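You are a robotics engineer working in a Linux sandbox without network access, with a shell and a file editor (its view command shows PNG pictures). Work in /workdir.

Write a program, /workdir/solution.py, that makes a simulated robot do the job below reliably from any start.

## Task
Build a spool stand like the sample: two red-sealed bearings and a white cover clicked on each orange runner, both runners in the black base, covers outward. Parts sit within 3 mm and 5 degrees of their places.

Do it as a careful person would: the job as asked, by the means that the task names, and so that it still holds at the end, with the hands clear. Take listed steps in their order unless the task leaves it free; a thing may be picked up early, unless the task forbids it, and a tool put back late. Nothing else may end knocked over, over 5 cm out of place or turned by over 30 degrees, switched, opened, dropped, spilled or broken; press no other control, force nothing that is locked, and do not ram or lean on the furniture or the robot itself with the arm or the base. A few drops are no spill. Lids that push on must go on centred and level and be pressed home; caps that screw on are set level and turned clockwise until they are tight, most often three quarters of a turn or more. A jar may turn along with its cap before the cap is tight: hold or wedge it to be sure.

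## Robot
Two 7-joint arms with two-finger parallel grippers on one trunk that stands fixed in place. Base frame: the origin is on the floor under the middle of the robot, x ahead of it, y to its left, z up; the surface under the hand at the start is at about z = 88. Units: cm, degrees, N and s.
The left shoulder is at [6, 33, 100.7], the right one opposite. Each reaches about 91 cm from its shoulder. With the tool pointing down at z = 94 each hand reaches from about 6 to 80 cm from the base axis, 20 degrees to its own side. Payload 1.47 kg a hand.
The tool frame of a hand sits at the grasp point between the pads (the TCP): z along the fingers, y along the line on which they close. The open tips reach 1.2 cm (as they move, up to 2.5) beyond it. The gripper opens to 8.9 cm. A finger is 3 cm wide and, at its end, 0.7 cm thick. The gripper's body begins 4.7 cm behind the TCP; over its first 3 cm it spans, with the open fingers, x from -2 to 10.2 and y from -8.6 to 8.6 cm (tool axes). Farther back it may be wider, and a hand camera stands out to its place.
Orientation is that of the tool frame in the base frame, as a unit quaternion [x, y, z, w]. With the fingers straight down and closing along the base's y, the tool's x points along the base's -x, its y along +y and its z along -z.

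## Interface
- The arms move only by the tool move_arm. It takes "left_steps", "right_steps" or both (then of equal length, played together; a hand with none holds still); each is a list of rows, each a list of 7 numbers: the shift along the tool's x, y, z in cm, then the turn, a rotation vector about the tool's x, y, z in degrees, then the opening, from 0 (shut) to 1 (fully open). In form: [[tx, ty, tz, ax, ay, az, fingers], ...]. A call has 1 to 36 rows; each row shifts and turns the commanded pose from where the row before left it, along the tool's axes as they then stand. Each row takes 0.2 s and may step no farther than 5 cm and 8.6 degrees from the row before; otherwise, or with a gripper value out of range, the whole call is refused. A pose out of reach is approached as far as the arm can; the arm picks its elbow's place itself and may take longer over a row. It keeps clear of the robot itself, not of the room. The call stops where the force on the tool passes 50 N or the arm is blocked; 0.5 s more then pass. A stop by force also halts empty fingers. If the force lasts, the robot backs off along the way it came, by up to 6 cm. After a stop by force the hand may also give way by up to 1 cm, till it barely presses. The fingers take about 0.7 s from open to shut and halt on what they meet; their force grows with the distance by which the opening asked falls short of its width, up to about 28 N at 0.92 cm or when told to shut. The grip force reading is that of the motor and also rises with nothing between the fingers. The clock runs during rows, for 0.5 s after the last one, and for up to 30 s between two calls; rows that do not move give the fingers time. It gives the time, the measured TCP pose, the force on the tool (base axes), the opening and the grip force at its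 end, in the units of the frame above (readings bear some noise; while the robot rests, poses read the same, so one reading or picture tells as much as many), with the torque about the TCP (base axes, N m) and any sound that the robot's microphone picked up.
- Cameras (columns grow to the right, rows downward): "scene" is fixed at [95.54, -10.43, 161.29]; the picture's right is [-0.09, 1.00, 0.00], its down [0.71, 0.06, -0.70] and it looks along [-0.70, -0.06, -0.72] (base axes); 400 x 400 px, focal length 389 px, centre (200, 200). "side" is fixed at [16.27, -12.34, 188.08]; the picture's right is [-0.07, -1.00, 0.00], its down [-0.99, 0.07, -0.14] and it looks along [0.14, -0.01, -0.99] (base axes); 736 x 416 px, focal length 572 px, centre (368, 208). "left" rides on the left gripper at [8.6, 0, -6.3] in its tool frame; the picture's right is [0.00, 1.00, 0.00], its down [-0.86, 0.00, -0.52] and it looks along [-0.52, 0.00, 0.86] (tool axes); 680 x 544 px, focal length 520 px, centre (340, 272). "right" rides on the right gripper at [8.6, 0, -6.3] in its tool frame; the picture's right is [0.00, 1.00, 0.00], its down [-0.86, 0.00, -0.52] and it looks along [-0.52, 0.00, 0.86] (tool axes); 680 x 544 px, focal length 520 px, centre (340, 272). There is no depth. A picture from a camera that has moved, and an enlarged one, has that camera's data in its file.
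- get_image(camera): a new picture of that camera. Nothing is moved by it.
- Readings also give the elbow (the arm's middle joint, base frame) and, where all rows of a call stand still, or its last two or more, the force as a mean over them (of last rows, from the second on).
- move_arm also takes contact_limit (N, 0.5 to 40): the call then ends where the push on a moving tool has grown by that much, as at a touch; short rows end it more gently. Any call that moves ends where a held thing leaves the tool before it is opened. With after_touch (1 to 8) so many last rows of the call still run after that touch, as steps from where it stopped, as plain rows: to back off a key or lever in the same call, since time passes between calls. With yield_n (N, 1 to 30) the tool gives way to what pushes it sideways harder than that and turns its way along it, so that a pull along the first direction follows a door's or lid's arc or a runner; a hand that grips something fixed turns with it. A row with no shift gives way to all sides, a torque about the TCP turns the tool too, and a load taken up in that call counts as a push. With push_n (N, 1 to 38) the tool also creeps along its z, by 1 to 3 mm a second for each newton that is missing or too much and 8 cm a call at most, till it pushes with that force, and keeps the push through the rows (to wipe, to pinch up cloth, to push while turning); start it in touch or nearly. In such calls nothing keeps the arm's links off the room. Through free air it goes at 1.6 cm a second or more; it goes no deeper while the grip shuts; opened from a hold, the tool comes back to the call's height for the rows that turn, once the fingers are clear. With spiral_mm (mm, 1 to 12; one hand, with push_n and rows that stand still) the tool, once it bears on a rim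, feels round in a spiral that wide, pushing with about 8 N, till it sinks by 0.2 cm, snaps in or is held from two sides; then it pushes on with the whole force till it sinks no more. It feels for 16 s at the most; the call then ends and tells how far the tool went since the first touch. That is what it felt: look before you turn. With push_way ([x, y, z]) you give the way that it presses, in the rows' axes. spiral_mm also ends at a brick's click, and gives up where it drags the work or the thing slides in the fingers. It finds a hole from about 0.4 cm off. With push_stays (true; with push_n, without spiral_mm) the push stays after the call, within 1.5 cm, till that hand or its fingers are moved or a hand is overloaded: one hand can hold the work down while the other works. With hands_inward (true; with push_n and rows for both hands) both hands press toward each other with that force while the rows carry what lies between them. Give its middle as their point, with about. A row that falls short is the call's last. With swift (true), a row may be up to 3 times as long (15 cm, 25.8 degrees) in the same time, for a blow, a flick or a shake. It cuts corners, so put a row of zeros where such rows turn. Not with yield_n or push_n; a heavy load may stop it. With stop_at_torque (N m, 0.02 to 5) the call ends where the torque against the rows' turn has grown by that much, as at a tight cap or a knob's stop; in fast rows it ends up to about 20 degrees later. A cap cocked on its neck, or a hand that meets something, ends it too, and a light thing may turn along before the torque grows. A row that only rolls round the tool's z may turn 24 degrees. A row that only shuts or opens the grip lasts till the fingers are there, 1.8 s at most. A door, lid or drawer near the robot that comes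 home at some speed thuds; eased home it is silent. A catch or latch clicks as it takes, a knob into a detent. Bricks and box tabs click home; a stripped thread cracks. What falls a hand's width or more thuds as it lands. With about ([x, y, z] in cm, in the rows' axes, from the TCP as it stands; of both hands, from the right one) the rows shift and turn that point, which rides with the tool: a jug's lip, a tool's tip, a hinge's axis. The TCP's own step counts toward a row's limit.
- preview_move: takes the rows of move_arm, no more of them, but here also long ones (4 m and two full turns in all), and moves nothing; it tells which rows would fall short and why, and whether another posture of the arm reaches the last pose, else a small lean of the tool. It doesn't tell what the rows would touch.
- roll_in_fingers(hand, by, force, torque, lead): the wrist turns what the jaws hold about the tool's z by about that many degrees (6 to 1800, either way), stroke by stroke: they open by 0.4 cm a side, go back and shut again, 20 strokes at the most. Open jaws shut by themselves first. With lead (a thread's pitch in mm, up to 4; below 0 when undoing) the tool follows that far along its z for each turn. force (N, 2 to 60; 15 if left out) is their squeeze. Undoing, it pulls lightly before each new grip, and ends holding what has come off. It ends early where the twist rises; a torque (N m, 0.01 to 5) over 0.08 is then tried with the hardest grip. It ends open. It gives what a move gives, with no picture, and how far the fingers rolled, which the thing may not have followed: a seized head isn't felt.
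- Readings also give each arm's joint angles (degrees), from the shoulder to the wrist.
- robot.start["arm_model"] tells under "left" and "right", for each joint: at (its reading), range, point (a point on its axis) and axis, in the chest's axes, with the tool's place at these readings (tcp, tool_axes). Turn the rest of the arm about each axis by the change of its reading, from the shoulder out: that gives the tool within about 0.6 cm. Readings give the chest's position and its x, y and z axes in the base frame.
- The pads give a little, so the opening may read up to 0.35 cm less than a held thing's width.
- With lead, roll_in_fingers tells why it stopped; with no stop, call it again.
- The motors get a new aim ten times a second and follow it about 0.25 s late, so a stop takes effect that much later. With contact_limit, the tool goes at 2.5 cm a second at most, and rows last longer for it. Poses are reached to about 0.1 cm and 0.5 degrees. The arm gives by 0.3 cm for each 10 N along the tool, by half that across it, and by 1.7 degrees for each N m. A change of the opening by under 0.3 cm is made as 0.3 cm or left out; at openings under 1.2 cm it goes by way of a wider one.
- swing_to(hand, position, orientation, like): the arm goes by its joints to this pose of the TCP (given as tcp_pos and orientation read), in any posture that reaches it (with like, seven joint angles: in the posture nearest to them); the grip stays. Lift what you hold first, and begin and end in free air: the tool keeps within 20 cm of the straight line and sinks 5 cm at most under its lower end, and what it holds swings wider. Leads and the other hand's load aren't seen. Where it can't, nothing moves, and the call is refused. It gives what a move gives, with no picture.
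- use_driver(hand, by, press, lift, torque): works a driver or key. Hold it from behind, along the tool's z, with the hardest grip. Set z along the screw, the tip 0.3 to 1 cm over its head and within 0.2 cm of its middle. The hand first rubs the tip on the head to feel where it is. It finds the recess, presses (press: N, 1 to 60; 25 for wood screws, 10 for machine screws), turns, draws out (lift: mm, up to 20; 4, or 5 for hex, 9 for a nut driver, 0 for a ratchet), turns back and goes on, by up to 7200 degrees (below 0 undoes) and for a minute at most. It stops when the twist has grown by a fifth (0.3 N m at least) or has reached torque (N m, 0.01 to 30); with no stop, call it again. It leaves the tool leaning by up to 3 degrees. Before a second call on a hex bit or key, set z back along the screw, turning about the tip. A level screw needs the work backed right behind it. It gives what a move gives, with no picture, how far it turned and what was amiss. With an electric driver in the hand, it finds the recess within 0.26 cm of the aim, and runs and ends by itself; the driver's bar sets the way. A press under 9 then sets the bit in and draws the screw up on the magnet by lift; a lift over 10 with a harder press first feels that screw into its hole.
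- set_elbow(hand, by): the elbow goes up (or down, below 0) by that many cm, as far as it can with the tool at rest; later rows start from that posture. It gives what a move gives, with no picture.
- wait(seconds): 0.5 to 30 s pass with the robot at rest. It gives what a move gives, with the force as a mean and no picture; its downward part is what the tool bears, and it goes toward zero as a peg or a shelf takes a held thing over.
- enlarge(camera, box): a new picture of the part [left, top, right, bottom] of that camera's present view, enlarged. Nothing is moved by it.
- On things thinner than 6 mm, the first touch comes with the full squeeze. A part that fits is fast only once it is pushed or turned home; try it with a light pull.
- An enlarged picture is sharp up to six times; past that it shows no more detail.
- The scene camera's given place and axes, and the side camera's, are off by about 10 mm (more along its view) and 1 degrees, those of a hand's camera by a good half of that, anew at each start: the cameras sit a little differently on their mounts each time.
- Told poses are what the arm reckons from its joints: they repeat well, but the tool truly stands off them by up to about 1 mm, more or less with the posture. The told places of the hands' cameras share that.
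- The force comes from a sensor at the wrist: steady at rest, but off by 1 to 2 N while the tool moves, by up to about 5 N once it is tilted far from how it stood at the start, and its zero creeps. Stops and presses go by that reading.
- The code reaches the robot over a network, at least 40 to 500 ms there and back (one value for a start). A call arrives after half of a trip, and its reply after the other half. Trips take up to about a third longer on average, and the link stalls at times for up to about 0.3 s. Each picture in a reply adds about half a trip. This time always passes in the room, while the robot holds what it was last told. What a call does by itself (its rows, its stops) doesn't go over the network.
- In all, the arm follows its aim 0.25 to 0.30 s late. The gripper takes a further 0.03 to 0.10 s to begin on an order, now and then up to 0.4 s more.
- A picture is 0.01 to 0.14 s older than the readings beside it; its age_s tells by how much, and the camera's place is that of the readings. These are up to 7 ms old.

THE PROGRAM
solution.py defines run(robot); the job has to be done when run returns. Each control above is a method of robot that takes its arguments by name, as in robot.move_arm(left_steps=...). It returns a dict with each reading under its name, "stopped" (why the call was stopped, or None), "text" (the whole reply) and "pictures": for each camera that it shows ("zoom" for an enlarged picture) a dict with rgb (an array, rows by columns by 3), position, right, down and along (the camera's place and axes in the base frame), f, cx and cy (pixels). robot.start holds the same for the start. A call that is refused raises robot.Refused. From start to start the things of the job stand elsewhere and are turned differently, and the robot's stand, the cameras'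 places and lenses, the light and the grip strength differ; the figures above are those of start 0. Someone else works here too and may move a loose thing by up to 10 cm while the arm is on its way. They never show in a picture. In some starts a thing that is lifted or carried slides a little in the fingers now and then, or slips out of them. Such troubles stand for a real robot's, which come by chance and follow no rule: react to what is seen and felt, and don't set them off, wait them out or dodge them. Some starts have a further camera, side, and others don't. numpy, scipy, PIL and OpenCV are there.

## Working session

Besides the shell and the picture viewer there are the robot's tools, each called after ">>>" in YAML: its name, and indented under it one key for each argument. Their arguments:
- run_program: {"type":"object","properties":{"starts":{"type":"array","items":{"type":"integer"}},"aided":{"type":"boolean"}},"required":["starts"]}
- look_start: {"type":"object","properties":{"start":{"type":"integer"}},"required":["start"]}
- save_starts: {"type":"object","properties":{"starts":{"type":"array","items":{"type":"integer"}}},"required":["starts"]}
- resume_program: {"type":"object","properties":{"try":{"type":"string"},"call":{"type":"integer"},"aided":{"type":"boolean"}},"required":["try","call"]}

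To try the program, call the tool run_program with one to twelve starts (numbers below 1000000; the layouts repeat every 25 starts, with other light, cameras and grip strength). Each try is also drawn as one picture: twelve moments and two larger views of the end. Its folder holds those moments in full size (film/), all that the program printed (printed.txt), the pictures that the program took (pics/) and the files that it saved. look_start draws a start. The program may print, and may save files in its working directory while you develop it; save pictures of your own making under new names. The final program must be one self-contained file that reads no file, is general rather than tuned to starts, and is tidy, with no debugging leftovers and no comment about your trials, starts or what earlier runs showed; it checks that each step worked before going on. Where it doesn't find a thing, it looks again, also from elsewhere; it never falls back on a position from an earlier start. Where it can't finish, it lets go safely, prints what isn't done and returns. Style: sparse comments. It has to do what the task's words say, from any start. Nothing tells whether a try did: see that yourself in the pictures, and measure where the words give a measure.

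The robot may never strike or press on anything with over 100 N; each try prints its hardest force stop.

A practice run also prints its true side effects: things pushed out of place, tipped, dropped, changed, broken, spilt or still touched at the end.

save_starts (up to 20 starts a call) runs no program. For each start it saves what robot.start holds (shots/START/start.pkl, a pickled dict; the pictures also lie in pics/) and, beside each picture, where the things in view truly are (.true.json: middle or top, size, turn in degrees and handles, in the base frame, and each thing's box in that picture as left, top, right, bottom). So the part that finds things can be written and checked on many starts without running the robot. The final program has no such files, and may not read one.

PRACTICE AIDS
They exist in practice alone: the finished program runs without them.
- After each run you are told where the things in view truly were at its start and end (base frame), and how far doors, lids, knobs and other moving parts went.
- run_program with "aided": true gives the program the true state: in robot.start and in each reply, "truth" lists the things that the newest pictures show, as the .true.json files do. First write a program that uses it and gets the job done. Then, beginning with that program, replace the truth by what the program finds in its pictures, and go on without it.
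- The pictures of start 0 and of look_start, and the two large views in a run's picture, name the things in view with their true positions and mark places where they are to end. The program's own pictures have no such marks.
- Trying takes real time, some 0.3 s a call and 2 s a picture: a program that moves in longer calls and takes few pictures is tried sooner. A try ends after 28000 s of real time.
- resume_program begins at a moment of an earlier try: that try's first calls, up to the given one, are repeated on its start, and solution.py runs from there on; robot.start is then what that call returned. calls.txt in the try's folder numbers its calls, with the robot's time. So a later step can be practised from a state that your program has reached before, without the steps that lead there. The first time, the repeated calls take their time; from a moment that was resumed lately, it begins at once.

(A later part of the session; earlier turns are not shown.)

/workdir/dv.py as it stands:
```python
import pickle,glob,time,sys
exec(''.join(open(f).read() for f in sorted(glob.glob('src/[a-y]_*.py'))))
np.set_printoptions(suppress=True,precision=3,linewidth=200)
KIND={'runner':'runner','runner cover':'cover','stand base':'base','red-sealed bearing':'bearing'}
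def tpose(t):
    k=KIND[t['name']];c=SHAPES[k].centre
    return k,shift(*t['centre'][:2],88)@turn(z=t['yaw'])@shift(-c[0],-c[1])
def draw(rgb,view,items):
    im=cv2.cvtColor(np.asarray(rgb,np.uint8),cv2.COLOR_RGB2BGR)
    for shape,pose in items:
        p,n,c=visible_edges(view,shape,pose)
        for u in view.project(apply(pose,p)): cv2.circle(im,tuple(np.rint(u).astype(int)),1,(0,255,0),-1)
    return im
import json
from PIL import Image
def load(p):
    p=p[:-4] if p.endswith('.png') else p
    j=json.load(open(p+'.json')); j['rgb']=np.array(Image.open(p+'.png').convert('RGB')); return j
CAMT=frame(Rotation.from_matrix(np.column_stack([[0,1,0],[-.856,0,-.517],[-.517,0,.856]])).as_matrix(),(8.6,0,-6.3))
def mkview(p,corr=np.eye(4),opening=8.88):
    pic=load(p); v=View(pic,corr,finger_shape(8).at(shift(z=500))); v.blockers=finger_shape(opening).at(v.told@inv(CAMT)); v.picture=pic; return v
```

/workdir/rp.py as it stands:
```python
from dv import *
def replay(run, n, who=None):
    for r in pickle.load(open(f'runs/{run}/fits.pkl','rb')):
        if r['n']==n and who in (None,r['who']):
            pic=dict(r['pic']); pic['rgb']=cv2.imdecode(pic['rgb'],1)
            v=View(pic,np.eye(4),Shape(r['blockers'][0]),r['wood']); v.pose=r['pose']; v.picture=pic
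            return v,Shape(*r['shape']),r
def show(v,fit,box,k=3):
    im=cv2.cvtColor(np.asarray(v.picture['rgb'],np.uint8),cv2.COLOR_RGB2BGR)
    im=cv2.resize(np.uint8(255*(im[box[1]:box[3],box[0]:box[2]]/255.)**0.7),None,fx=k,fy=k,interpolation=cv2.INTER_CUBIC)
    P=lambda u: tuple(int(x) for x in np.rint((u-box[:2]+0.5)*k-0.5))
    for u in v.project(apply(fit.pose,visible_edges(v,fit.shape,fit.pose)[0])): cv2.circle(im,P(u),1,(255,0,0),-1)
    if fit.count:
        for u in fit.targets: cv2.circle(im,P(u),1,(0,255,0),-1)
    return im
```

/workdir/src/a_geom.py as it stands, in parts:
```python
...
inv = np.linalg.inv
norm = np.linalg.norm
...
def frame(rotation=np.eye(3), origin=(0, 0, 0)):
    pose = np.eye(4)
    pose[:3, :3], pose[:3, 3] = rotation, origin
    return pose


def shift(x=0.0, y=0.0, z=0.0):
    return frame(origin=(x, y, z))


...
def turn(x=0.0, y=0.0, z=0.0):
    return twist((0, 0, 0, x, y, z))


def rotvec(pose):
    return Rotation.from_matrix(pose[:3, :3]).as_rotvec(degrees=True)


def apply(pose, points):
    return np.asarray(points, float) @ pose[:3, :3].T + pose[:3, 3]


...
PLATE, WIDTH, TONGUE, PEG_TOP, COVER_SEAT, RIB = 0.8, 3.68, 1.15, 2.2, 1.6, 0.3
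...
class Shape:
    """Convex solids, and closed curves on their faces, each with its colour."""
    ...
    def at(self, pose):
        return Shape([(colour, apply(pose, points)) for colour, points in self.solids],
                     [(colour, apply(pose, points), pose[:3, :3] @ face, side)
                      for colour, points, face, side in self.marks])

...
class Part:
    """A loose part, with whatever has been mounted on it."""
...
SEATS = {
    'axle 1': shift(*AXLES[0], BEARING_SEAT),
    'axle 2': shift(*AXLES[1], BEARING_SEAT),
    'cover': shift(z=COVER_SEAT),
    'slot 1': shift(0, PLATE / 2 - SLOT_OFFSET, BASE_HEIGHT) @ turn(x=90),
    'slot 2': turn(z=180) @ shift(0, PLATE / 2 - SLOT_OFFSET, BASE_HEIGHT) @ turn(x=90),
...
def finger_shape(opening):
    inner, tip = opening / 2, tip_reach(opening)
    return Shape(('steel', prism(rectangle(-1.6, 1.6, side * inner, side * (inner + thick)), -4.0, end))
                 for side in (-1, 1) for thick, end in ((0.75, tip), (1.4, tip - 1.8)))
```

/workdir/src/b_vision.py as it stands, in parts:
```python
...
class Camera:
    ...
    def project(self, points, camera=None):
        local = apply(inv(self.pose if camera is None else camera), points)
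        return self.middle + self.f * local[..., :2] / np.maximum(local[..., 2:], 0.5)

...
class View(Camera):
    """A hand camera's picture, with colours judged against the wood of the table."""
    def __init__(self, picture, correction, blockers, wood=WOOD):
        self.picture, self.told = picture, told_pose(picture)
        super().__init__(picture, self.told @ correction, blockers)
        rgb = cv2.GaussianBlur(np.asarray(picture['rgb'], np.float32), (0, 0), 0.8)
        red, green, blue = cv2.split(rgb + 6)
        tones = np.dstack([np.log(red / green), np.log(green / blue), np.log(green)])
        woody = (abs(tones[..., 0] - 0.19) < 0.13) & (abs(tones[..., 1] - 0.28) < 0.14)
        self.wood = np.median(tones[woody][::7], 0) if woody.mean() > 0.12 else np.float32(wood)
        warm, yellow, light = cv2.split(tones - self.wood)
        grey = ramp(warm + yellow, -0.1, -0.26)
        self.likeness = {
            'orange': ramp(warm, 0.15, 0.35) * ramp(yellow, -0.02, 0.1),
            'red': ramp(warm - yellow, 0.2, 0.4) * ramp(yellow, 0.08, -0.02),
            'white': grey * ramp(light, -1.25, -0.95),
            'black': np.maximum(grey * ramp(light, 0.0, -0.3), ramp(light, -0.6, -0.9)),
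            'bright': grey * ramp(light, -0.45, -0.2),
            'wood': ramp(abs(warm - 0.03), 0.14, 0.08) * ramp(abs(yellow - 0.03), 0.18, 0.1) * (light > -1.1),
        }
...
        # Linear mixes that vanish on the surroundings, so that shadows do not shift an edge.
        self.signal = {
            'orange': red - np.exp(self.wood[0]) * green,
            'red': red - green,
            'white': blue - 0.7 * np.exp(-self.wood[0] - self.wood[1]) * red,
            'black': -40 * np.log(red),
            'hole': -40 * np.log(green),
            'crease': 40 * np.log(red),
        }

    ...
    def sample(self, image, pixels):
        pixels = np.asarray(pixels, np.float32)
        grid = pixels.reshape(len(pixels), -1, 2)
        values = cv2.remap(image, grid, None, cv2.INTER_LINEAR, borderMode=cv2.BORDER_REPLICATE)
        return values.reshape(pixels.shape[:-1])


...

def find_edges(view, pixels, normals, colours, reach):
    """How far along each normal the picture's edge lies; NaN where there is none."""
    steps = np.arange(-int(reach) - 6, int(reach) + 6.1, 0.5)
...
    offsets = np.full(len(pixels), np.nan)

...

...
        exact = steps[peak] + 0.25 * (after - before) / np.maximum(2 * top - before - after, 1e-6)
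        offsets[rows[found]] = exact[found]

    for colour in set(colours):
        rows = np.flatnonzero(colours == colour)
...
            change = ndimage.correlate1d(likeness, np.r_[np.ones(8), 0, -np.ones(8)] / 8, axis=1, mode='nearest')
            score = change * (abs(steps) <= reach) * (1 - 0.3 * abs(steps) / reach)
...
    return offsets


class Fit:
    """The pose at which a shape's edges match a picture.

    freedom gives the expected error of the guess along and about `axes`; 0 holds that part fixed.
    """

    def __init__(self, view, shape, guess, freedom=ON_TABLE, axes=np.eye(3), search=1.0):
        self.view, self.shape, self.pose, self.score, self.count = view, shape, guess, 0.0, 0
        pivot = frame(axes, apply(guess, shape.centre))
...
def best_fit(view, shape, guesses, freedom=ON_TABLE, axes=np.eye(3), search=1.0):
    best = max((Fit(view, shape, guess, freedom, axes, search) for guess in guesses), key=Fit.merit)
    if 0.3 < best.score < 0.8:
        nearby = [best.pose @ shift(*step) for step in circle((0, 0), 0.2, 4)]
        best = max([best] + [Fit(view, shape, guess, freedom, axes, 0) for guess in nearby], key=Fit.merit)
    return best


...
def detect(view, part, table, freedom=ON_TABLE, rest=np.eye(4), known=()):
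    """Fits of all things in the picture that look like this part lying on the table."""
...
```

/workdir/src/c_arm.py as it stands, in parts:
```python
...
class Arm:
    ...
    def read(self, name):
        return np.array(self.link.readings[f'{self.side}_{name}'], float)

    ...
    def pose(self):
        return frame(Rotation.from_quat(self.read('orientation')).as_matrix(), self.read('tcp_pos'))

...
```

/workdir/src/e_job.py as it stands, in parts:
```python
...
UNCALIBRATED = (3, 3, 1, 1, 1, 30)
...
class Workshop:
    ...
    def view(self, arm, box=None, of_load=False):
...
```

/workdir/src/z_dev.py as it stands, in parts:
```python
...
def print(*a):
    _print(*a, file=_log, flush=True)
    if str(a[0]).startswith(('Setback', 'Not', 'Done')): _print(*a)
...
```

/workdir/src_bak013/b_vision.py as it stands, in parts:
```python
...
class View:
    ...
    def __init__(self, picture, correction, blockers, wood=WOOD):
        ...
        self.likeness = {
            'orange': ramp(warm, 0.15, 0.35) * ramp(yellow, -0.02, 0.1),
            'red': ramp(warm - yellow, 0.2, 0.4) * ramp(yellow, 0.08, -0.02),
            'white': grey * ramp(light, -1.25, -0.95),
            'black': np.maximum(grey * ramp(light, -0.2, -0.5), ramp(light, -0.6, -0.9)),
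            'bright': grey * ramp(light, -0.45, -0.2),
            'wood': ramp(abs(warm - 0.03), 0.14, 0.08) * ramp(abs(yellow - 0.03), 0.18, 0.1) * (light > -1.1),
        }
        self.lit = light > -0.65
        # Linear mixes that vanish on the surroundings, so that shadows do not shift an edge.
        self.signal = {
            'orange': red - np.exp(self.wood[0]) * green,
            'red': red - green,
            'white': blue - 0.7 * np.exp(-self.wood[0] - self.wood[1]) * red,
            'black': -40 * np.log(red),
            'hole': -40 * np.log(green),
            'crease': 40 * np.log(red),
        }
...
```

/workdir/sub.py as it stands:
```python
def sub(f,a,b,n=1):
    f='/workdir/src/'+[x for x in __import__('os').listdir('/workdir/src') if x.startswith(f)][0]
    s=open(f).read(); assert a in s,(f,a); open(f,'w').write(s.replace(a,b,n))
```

```bash
cd /workdir && cat > t5.py <<'E'
# replay stored fits: score and pose change
from rp import *
import collections
res=collections.defaultdict(list)
for f in sorted(glob.glob(sys.argv[1]+'/fits.pkl')):
    seen=set()
    for r in pickle.load(open(f,'rb')):
        if (r['n'],r['who']) in seen: continue
        seen.add((r['n'],r['who']))
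        sh=Shape(*r['shape']); key=(r['who'],len(sh.solids))
        if len(res[key])>=60 or len(sh.solids)==1 and sh.solids[0][0]=='steel': continue
        pic=dict(r['pic']); pic['rgb']=cv2.imdecode(pic['rgb'],1)
        v=View(pic,np.eye(4),Shape(r['blockers'][0]),r['wood']); v.pose=r['pose']
        fit=best_fit(v,sh,r['guesses'],*r['a'],**r['k']); d=inv(r['out'])@fit.pose
        wrong=Fit(v,sh,r['out']@shift(0.5,0.4,0.3),(0.05,)*6,search=0)
        res[key].append((fit.score,norm(apply(d,sh.centre)-sh.centre),norm(rotvec(d)),wrong.score))
        if res[key][-1][1]>0.1 or fit.score<0.55: print(f[5:-9],r['n'],key,np.array(res[key][-1]))
for k,v in sorted(res.items()):
    v=np.array(v)
    if len(v): print(k,len(v),'score',np.percentile(v[:,0],[0,10,50]),'d',np.percentile(v[:,1],[50,90]),'rot',np.percentile(v[:,2],[50,90]),'wrong',np.percentile(v[:,3],[50,100]))
E
python3 t5.py 'runs/014_start*' | grep -v "^014"
python3 - <<'E'
from sub import sub
s=open('/workdir/src/b_vision.py').read()
a=s.index("def find_edges"); b=s.index("class Fit:")
s=s[:a]+'''def find_edges(view, pixels, normals, colours, reach):
    """How far along each normal the picture's edge lies; NaN where there is none."""
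    steps = np.arange(-int(reach) - 6, int(reach) + 6.1, 0.5)
    lines, across = pixels[:, None] + steps[:, None] * normals[:, None], normals[:, None, ::-1] * (1.5, -1.5)
    offsets = np.full(len(pixels), np.nan)

    def fall(image, rows):
        signal = sum(view.sample(image, lines[rows] + k * across[rows]) for k in (-1, 0, 1)) / 3
        return -ndimage.gaussian_filter1d(signal, 1.5, axis=1, order=1)

    def note_peaks(rows, strength, allowed):
        peak = np.where(allowed, strength, -np.inf).argmax(1).clip(1, len(steps) - 2)
        before, top, after = (strength[np.arange(len(rows)), peak + k] for k in (-1, 0, 1))
        found = np.any(allowed, -1) & (top >= before) & (top >= after) & (top > 0.5)
        exact = steps[peak] + 0.25 * (after - before) / np.maximum(2 * top - before - after, 1e-6)
        offsets[rows[found]] = exact[found]

    for colour in set(colours):
        rows = np.flatnonzero(colours == colour)
        strength, allowed = fall(view.signal[colour], rows), abs(steps) <= min(reach, 5)
        if colour in view.likeness:
            likeness = view.sample(view.likeness[colour], lines[rows])
            change = ndimage.correlate1d(likeness, np.r_[np.ones(8), 0, -np.ones(8)] / 8, axis=1, mode='nearest')
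            score = change * (abs(steps) <= reach) * (1 - 0.3 * abs(steps) / reach)
            allowed = (abs(steps - steps[score.argmax(1), None]) <= 3) & (score.max(1, keepdims=True) > 0.25)
        note_peaks(rows, abs(strength) if colour == 'crease' else strength, allowed)
    # In shade or gloss a colour is lost; close to the expected place any clear edge will do.
    rows = np.flatnonzero(np.isnan(offsets) & (colours != 'red') & (colours != 'crease'))
    if reach < 6 and len(rows):
        note_peaks(rows, 30 * norm([fall(channel, rows) for channel in view.channels], axis=0), abs(steps) <= 3)
    return offsets


'''+s[b:]
open('/workdir/src/b_vision.py','w').write(s)
sub('b',"        self.lit = light > -0.65\n","        self.lit, self.channels = light > -0.65, np.log([red, green, blue])\n")
E
echo; python3 t5.py 'runs/014_start*'
```

```text
('hand_over', 2) 3 score [0.248 0.347 0.741] d [0. 0.] rot [0. 0.] wrong [0.049 0.188]
('hand_over', 10) 15 score [0.534 0.56  0.66 ] d [0. 0.] rot [0. 0.] wrong [0.    0.353]
('measure_hold', 1) 3 score [0.58  0.587 0.615] d [0. 0.] rot [0. 0.] wrong [0.078 0.092]
('measure_hold', 2) 39 score [0.    0.492 0.776] d [0. 0.] rot [0. 0.] wrong [0.05  0.125]
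('measure_hold', 6) 6 score [0.723 0.746 0.809] d [0. 0.] rot [0. 0.] wrong [0.   0.15]
('measure_hold', 10) 60 score [0.437 0.62  0.774] d [0. 0.] rot [0. 0.] wrong [0.052 0.293]
('sight', 1) 14 score [0.032 0.729 0.85 ] d [0. 0.] rot [0. 0.] wrong [0.414 0.53 ]
('sight', 2) 18 score [0.676 0.83  0.938] d [0. 0.] rot [0. 0.] wrong [0.045 0.326]
('sight', 6) 17 score [0.099 0.867 0.916] d [0. 0.] rot [0. 0.] wrong [0.076 0.442]
('sight', 7) 21 score [0.871 0.883 0.933] d [0. 0.] rot [0. 0.] wrong [0.021 0.27 ]
('sight', 8) 24 score [0.851 0.882 0.929] d [0. 0.] rot [0. 0.] wrong [0.052 0.494]
('sight', 10) 57 score [0.563 0.826 0.894] d [0. 0.] rot [0. 0.] wrong [0.032 0.419]
('sight', 11) 14 score [0.52  0.593 0.71 ] d [0. 0.] rot [0. 0.] wrong [0.091 0.562]
('sight', 21) 7 score [0.529 0.539 0.687] d [0. 0.] rot [0. 0.] wrong [0.02  0.051]

014_start10 226 ('sight', 1) [0.097 0.184 3.127 0.078]
014_start10 257 ('measure_hold', 10) [0.84  0.102 0.982 0.185]
014_start10 280 ('sight', 11) [0.683 0.189 0.004 0.379]
014_start10 293 ('measure_hold', 10) [0.819 0.202 1.855 0.163]
014_start10 296 ('measure_hold', 10) [0.822 0.203 2.322 0.16 ]
014_start11 218 ('measure_hold', 10) [0.849 0.187 1.65  0.246]
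014_start11 221 ('measure_hold', 10) [0.864 0.14  1.335 0.184]
014_start3 269 ('measure_hold', 1) [0.616 0.102 1.376 0.38 ]
014_start3 287 ('measure_hold', 10) [0.839 0.163 1.718 0.12 ]
014_start3 290 ('measure_hold', 10) [0.818 0.114 1.323 0.113]
014_start3 328 ('hand_over', 10) [0.835 0.178 0.152 0.189]
014_start6 207 ('hand_over', 10) [0.778 0.267 0.315 0.118]
014_start6 243 ('hand_over', 10) [0.792 0.221 0.242 0.164]
014_start6 253 ('measure_hold', 10) [0.821 0.15  1.286 0.074]
014_start6 279 ('hand_over', 10) [0.783 0.243 0.428 0.101]
014_start8 129 ('sight', 6) [0.203 0.221 0.744 0.128]
014_start9 227 ('measure_hold', 2) [0.453 0.41  1.033 0.091]
014_start9 230 ('measure_hold', 2) [0.547 0.048 0.241 0.056]
014_start9 231 ('hand_over', 2) [0.29  0.214 0.288 0.348]
014_start9 238 ('measure_hold', 2) [0. 0. 0. 0.]
014_start9 280 ('measure_hold', 2) [0.931 0.114 2.706 0.056]
014_start9 288 ('measure_hold', 2) [0.494 0.003 0.08  0.106]
014_start9 348 ('hand_over', 10) [0.783 0.34  0.201 0.058]
014_start9 393 ('hand_over', 10) [0.861 0.226 0.943 0.04 ]
('hand_over', 2) 3 score [0.29  0.416 0.923] d [0.032 0.178] rot [0.167 0.264] wrong [0.088 0.348]
('hand_over', 10) 15 score [0.778 0.783 0.883] d [0.023 0.257] rot [0.231 0.383] wrong [0.123 0.344]
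('measure_hold', 1) 3 score [0.616 0.633 0.701] d [0.084 0.098] rot [1.376 1.732] wrong [0.31 0.38]
('measure_hold', 2) 39 score [0.    0.713 0.909] d [0.004 0.046] rot [0.093 0.631] wrong [0.109 0.215]
('measure_hold', 6) 6 score [0.728 0.755 0.843] d [0.007 0.015] rot [0.093 0.14 ] wrong [0.174 0.488]
('measure_hold', 10) 60 score [0.758 0.82  0.89 ] d [0.016 0.116] rot [0.22 1.29] wrong [0.175 0.547]
('sight', 1) 14 score [0.097 0.794 0.931] d [0.013 0.089] rot [0.026 0.055] wrong [0.347 0.525]
('sight', 2) 18 score [0.686 0.841 0.955] d [0.001 0.004] rot [0.001 0.039] wrong [0.138 0.415]
('sight', 6) 17 score [0.203 0.884 0.924] d [0.    0.002] rot [0.001 0.009] wrong [0.146 0.471]
('sight', 7) 21 score [0.875 0.897 0.935] d [0.    0.001] rot [0.002 0.01 ] wrong [0.13  0.374]
('sight', 8) 24 score [0.893 0.912 0.936] d [0.001 0.002] rot [0.002 0.01 ] wrong [0.094 0.491]
('sight', 10) 57 score [0.817 0.86  0.903] d [0.001 0.004] rot [0.002 0.023] wrong [0.155 0.434]
('sight', 11) 14 score [0.683 0.717 0.829] d [0.018 0.071] rot [0.025 0.077] wrong [0.267 0.609]
('sight', 21) 7 score [0.73  0.754 0.817] d [0.006 0.017] rot [0.014 0.02 ] wrong [0.125 0.251]
```

```bash
cd /workdir && cat >> src/b_vision.py <<'E'
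def rib_contrast(view, pose):
    """How clearly the picture shows the rib of a cover that lies face up at this pose."""
    def profile(places):
        grid = np.array(list(itertools.product(places, np.arange(1.55, 2.8, 0.05), [PLATE + RIB / 3])))
        light = view.sample(view.channels[1], view.project(apply(pose, grid))).reshape(len(places), -1)
        return np.median(light - ndimage.gaussian_filter1d(light, 5, axis=1, mode='nearest'), 0)

    return np.ptp(profile(np.linspace(-1.9, 1.9, 21))[3:-3])


E
python3 - <<'E'
from rp import *
out=[]
for f in sorted(glob.glob('runs/01[34]_start*/fits.pkl')):
    seen=set()
    for r in pickle.load(open(f,'rb')):
        sh=Shape(*r['shape'])
        if r['who']!='sight' or len(sh.solids) not in (2,10) or r['n'] in seen: continue
        seen.add(r['n'])
        pic=dict(r['pic']); pic['rgb']=cv2.imdecode(pic['rgb'],1)
        v=View(pic,np.eye(4),Shape(r['blockers'][0]),r['wood']); v.pose=r['pose']
        p=r['out']
        if Fit(v,sh,p,search=0).score<0.6: continue
        if len(sh.solids)==10: p=p@SEATS['cover']
        down=p[2,2]<0
        if down: p=p@shift(z=PLATE)@turn(y=180)
        out.append((rib_contrast(v,p),rib_contrast(v,p@shift(y=0.95)@shift(x=0)),f[5:-9],r['n'],down))
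out.sort()
for o in out[:12]+[o for o in out if o[4]]: print(o)
print(len(out),np.percentile([o[0] for o in out],[10,50]),np.percentile([o[1] for o in out],[10,50,90]))
# far views
res=[]
for s in range(25):
    d=pickle.load(open(f'shots/{s}/start.pkl','rb'))
    for h in('left','right'):
        T=frame(Rotation.from_quat(d[h+'_orientation']).as_matrix(),d[h+'_tcp_pos']); v=View(d['pictures'][h],np.eye(4),finger_shape(8.88).at(T))
        res+=[rib_contrast(v,f.pose) for f in detect(v,Part('cover',np.eye(4)),88,UNCALIBRATED)]
print(np.sort(res))
E
```

```text
(np.float32(0.0014734268), np.float32(0.13173294), '014_start9', 252, np.True_)
(np.float32(0.0020656586), np.float32(0.16808844), '014_start9', 249, np.True_)
(np.float32(0.13023615), np.float32(0.18801975), '014_start6', 230, np.False_)
(np.float32(0.14627457), np.float32(0.21276474), '013_start1', 217, np.False_)
(np.float32(0.15622091), np.float32(0.26306534), '013_start4', 257, np.False_)
(np.float32(0.15743494), np.float32(0.21402693), '014_start1', 224, np.False_)
(np.float32(0.172863), np.float32(0.18987322), '013_start5', 171, np.False_)
(np.float32(0.17291117), np.float32(0.109023094), '014_start9', 298, np.False_)
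(np.float32(0.18259525), np.float32(0.33953142), '013_start3', 106, np.False_)
(np.float32(0.18733597), np.float32(0.17450333), '013_start5', 88, np.False_)
(np.float32(0.18980408), np.float32(0.35116863), '014_start3', 119, np.False_)
(np.float32(0.19085407), np.float32(0.35754442), '014_start3', 121, np.False_)
(np.float32(0.0014734268), np.float32(0.13173294), '014_start9', 252, np.True_)
(np.float32(0.0020656586), np.float32(0.16808844), '014_start9', 249, np.True_)
121 [0.194 0.411] [0.129 0.263 0.377]
[0.013 0.015 0.017 0.018 0.018 0.022 0.022 0.067 0.073 0.086 0.086 0.092 0.092 0.094 0.097 0.101 0.101 0.103 0.104 0.105 0.107 0.11  0.111 0.115 0.115 0.116 0.116 0.119 0.121 0.123 0.126 0.126 0.128
 0.13  0.131 0.132 0.139 0.141 0.142 0.143 0.144 0.144 0.147 0.149 0.151 0.153 0.155 0.167 0.168 0.172 0.173 0.192 0.198 0.201 0.21  0.211 0.221 0.239 0.287 0.316 0.32  0.367 0.422]
```

```bash
cd /workdir; ls; wc -l src/*.py; cat build.sh; cat src/a_geom.py
```

```text
__pycache__
build.sh
dv.py
lg.sh
lib0.py
lib1.py
mont.py
pics
rp.py
runs
shots
show.py
solution.py
src
src_bak013
start0
sub.py
t.py
t2.py
t3.py
t4.py
t5.py
t6.py
t7.py
t8.py
t9.py
v
  237 src/a_geom.py
  329 src/b_vision.py
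  274 src/c_arm.py
  167 src/d_table.py
  421 src/e_job.py
  423 src/f_build.py
   85 src/z_dev.py
 1936 total
#!/bin/bash
cd /workdir
if [ "$1" = final ]; then cat src/[a-y]_*.py > solution.py; else cat src/[a-z]_*.py > solution.py; fi
python3 -m py_compile solution.py
"""Builds a spool stand: bearings and a cover on each runner, both runners upright in the base.

Units are cm, degrees and N. Poses are 4 x 4 matrices in the robot's base frame.
"""
import contextlib
import copy
import functools
import itertools

import cv2
import numpy as np
from scipy import ndimage
from scipy.optimize import least_squares
from scipy.spatial import ConvexHull
from scipy.spatial.distance import cdist
from scipy.spatial.transform import Rotation

inv = np.linalg.inv
norm = np.linalg.norm


class Trouble(Exception):
    """A step did not work."""


# ---------------------------------------------------------------- poses

def frame(rotation=np.eye(3), origin=(0, 0, 0)):
    pose = np.eye(4)
    pose[:3, :3], pose[:3, 3] = rotation, origin
    return pose


def shift(x=0.0, y=0.0, z=0.0):
    return frame(origin=(x, y, z))


def twist(vector):
    """Pose from a shift and a rotation vector."""
    return frame(cv2.Rodrigues(np.radians(np.asarray(vector[3:], float)))[0], vector[:3])


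def turn(x=0.0, y=0.0, z=0.0):
    return twist((0, 0, 0, x, y, z))


def rotvec(pose):
    return Rotation.from_matrix(pose[:3, :3]).as_rotvec(degrees=True)


def apply(pose, points):
    return np.asarray(points, float) @ pose[:3, :3].T + pose[:3, 3]


def raised(pose, by):
    return shift(z=by) @ pose


def heading(vector):
    return np.degrees(np.arctan2(vector[1], vector[0]))


def wrap(angle):
    return (angle + 180) % 360 - 180


def angle_between(a, b):
    return np.degrees(np.arctan2(norm(np.cross(a, b)), np.dot(a, b)))


DOWN = turn(y=180)
UP = np.array([0.0, 0.0, 1.0])
TABLE = 88.0


# ---------------------------------------------------------------- shapes of the parts
# Runner and cover: x along the part, y from the edge that meets the base, z out of the lower face.

PLATE, WIDTH, TONGUE, PEG_TOP, COVER_SEAT, RIB = 0.8, 3.68, 1.15, 2.2, 1.6, 0.3
AXLES, MIDDLE_PEG = ((-4.215, 2.95), (4.215, 2.95)), (0.0, 1.1)
BEARING_RADIUS, BEARING_HEIGHT, BEARING_SEAT = 1.1, 0.7, 0.85
BASE_HEIGHT, SLOT_OFFSET = 1.5, 1.35
THICKNESS = COVER_SEAT + PLATE + RIB


def circle(centre, radius, count=24):
    angles = np.arange(count) * 2 * np.pi / count
    return np.asarray(centre) + radius * np.c_[np.cos(angles), np.sin(angles)]


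def rectangle(x0, x1, y0, y1):
    return np.array([(x0, y0), (x1, y0), (x1, y1), (x0, y1)], float)


def level(outline, z):
    return np.c_[outline, np.full(len(outline), z)]


def prism(outline, z0, z1):
    return np.vstack([level(outline, z0), level(outline, z1)])


class Shape:
    """Convex solids, and closed curves on their faces, each with its colour."""

    def __init__(self, solids, marks=()):
        self.solids, self.marks = list(solids), list(marks)
        self.points = np.vstack([points for _, points in self.solids])
        self.centre = (self.points.min(0) + self.points.max(0)) / 2

    def at(self, pose):
        return Shape([(colour, apply(pose, points)) for colour, points in self.solids],
                     [(colour, apply(pose, points), pose[:3, :3] @ face, side)
                      for colour, points, face, side in self.marks])

    def plain(self):
        return Shape(('steel', points) for _, points in self.solids)

    def __add__(self, other):
        return Shape(self.solids + other.solids, self.marks + other.marks)


def plate_outline():
    half = np.array([(5.6, 0), (5.6, 2.25), (5.42, 2.99), (4.9, 3.5), (4.43, WIDTH)])
    return np.vstack([half, half[::-1] * (-1, 1)])


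def creases(outline, z0, z1):
    return [('crease', level(outline, z1), UP, 1), ('crease', level(outline, z0), -UP, 1)]


def runner_shape():
    tongue = np.vstack([prism(rectangle(-2.5, 2.5, 0.15 - TONGUE, 0.3), 0, PLATE),
                        prism(rectangle(-2.35, 2.35, -TONGUE, 0), 0.15, PLATE - 0.15)])
    pegs = [np.vstack([prism(circle(at, 0.38), PLATE, PEG_TOP - 0.12), level(circle(at, 0.3), PEG_TOP)])
            for at in (*AXLES, MIDDLE_PEG)]
    block = prism(rectangle(-2.58, 2.58, 0.2, 1.98), PLATE, COVER_SEAT)
    return Shape([('orange', points) for points in (prism(plate_outline(), 0, PLATE), tongue, block, *pegs)],
                 creases(plate_outline(), 0, PLATE))


def cover_shape():
    rib = prism(rectangle(-2.3, 2.3, 2.0, 2.3), PLATE, PLATE + RIB)
    holes = [('hole', level(circle(at, 0.4), z), face, 1)
             for at in (*AXLES, MIDDLE_PEG) for z, face in ((PLATE, UP), (0, -UP))]
    return Shape([('white', prism(plate_outline(), 0, PLATE)), ('white', rib)],
                 holes + creases(plate_outline(), 0, PLATE))


def bearing_shape():
    seals = [('red', level(circle((0, 0), radius, 48), z), face, side)
             for radius, side in ((0.915, 1), (0.595, -1)) for z, face in ((BEARING_HEIGHT, UP), (0, -UP))]
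    return Shape([('steel', prism(circle((0, 0), BEARING_RADIUS), 0, BEARING_HEIGHT))], seals)


def base_shape():
    corners = np.vstack([circle(at, 0.6, 16) for at in rectangle(-5.6, 5.6, -3.4, 3.4)])
    slots = [level(rectangle(-2.53, 2.53, y - 0.42, y + 0.42), BASE_HEIGHT) for y in (-SLOT_OFFSET, SLOT_OFFSET)]
    return Shape([('black', prism(corners, 0, BASE_HEIGHT))], [('hole', slot, UP, 1) for slot in slots])


SHAPES = {'runner': runner_shape(), 'cover': cover_shape(), 'bearing': bearing_shape(), 'base': base_shape()}


class Part:
    """A loose part, with whatever has been mounted on it."""

    def __init__(self, kind, pose=None):
        self.kind, self.pose = kind, pose
        self.mounted = {}
        self.fastened = self.lost = self.fallen = False
        self.search = 0.25 if kind == 'bearing' else 1.0

    @property
    def shape(self):
        return sum((part.shape.at(SEATS[seat]) for seat, part in self.mounted.items()), SHAPES[self.kind])

    @property
    def centre(self):
        return apply(self.pose, SHAPES[self.kind].centre)

    @property
    def rests(self):
        """The ways in which it may lie."""
        if self.kind in ('bearing', 'base'):
            return [np.eye(4)]
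        if not self.fallen:
            return [turn(x=180 * (self.pose[2, 2] < 0))]
        return [turn(x=angle) for angle in ((0, 180, 90, -90) if self.fastened else (0, 180))]

    @property
    def askew(self):
        """Whether it stands on edge or rests on something else."""
        lowest = apply(self.pose, self.shape.points)[:, 2].min()
        return self.fallen and (abs(self.pose[2, 2]) < 0.993 or lowest > TABLE + 0.55)

    def fall(self):
        self.lost = self.fallen = True
        self.pose = shift(*self.centre[:2], TABLE) @ turn(z=heading(self.pose[:3, 0]))

    def settle(self, table):
        """Takes it to lie flat on the table from now on."""
        self.fallen, shape = False, self.shape
        lying = turn(z=heading(self.pose[:3, 0])) @ self.rests[0]
        centre, lowest = apply(self.pose, shape.centre) - apply(lying, shape.centre), apply(lying, shape.points)[:, 2].min()
        self.pose = shift(*centre[:2], table - lowest) @ lying

    def limited(self, freedom):
        """A bearing's turn about its own axis does not show."""
        return np.array(freedom) * (1, 1, 1, 1, 1, self.kind != 'bearing')

    @property
    def colours(self):
        own = {'runner': 'orange', 'cover': 'bright', 'bearing': 'red', 'base': 'black'}[self.kind]
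        return (own, 'bright') if 'cover' in self.mounted else (own,)


SEATS = {
    'axle 1': shift(*AXLES[0], BEARING_SEAT),
    'axle 2': shift(*AXLES[1], BEARING_SEAT),
    'cover': shift(z=COVER_SEAT),
    'slot 1': shift(0, PLATE / 2 - SLOT_OFFSET, BASE_HEIGHT) @ turn(x=90),
    'slot 2': turn(z=180) @ shift(0, PLATE / 2 - SLOT_OFFSET, BASE_HEIGHT) @ turn(x=90),
}


def tip_reach(opening):
    """How far the finger tips stand beyond the TCP; the fingers swing on 5.5 cm links."""
    return np.sqrt(5.5 ** 2 - (opening / 2 - 0.9) ** 2) - 3.0


def finger_shape(opening):
    inner, tip = opening / 2, tip_reach(opening)
    return Shape(('steel', prism(rectangle(-1.6, 1.6, side * inner, side * (inner + thick)), -4.0, end))
                 for side in (-1, 1) for thick, end in ((0.75, tip), (1.4, tip - 1.8)))
```

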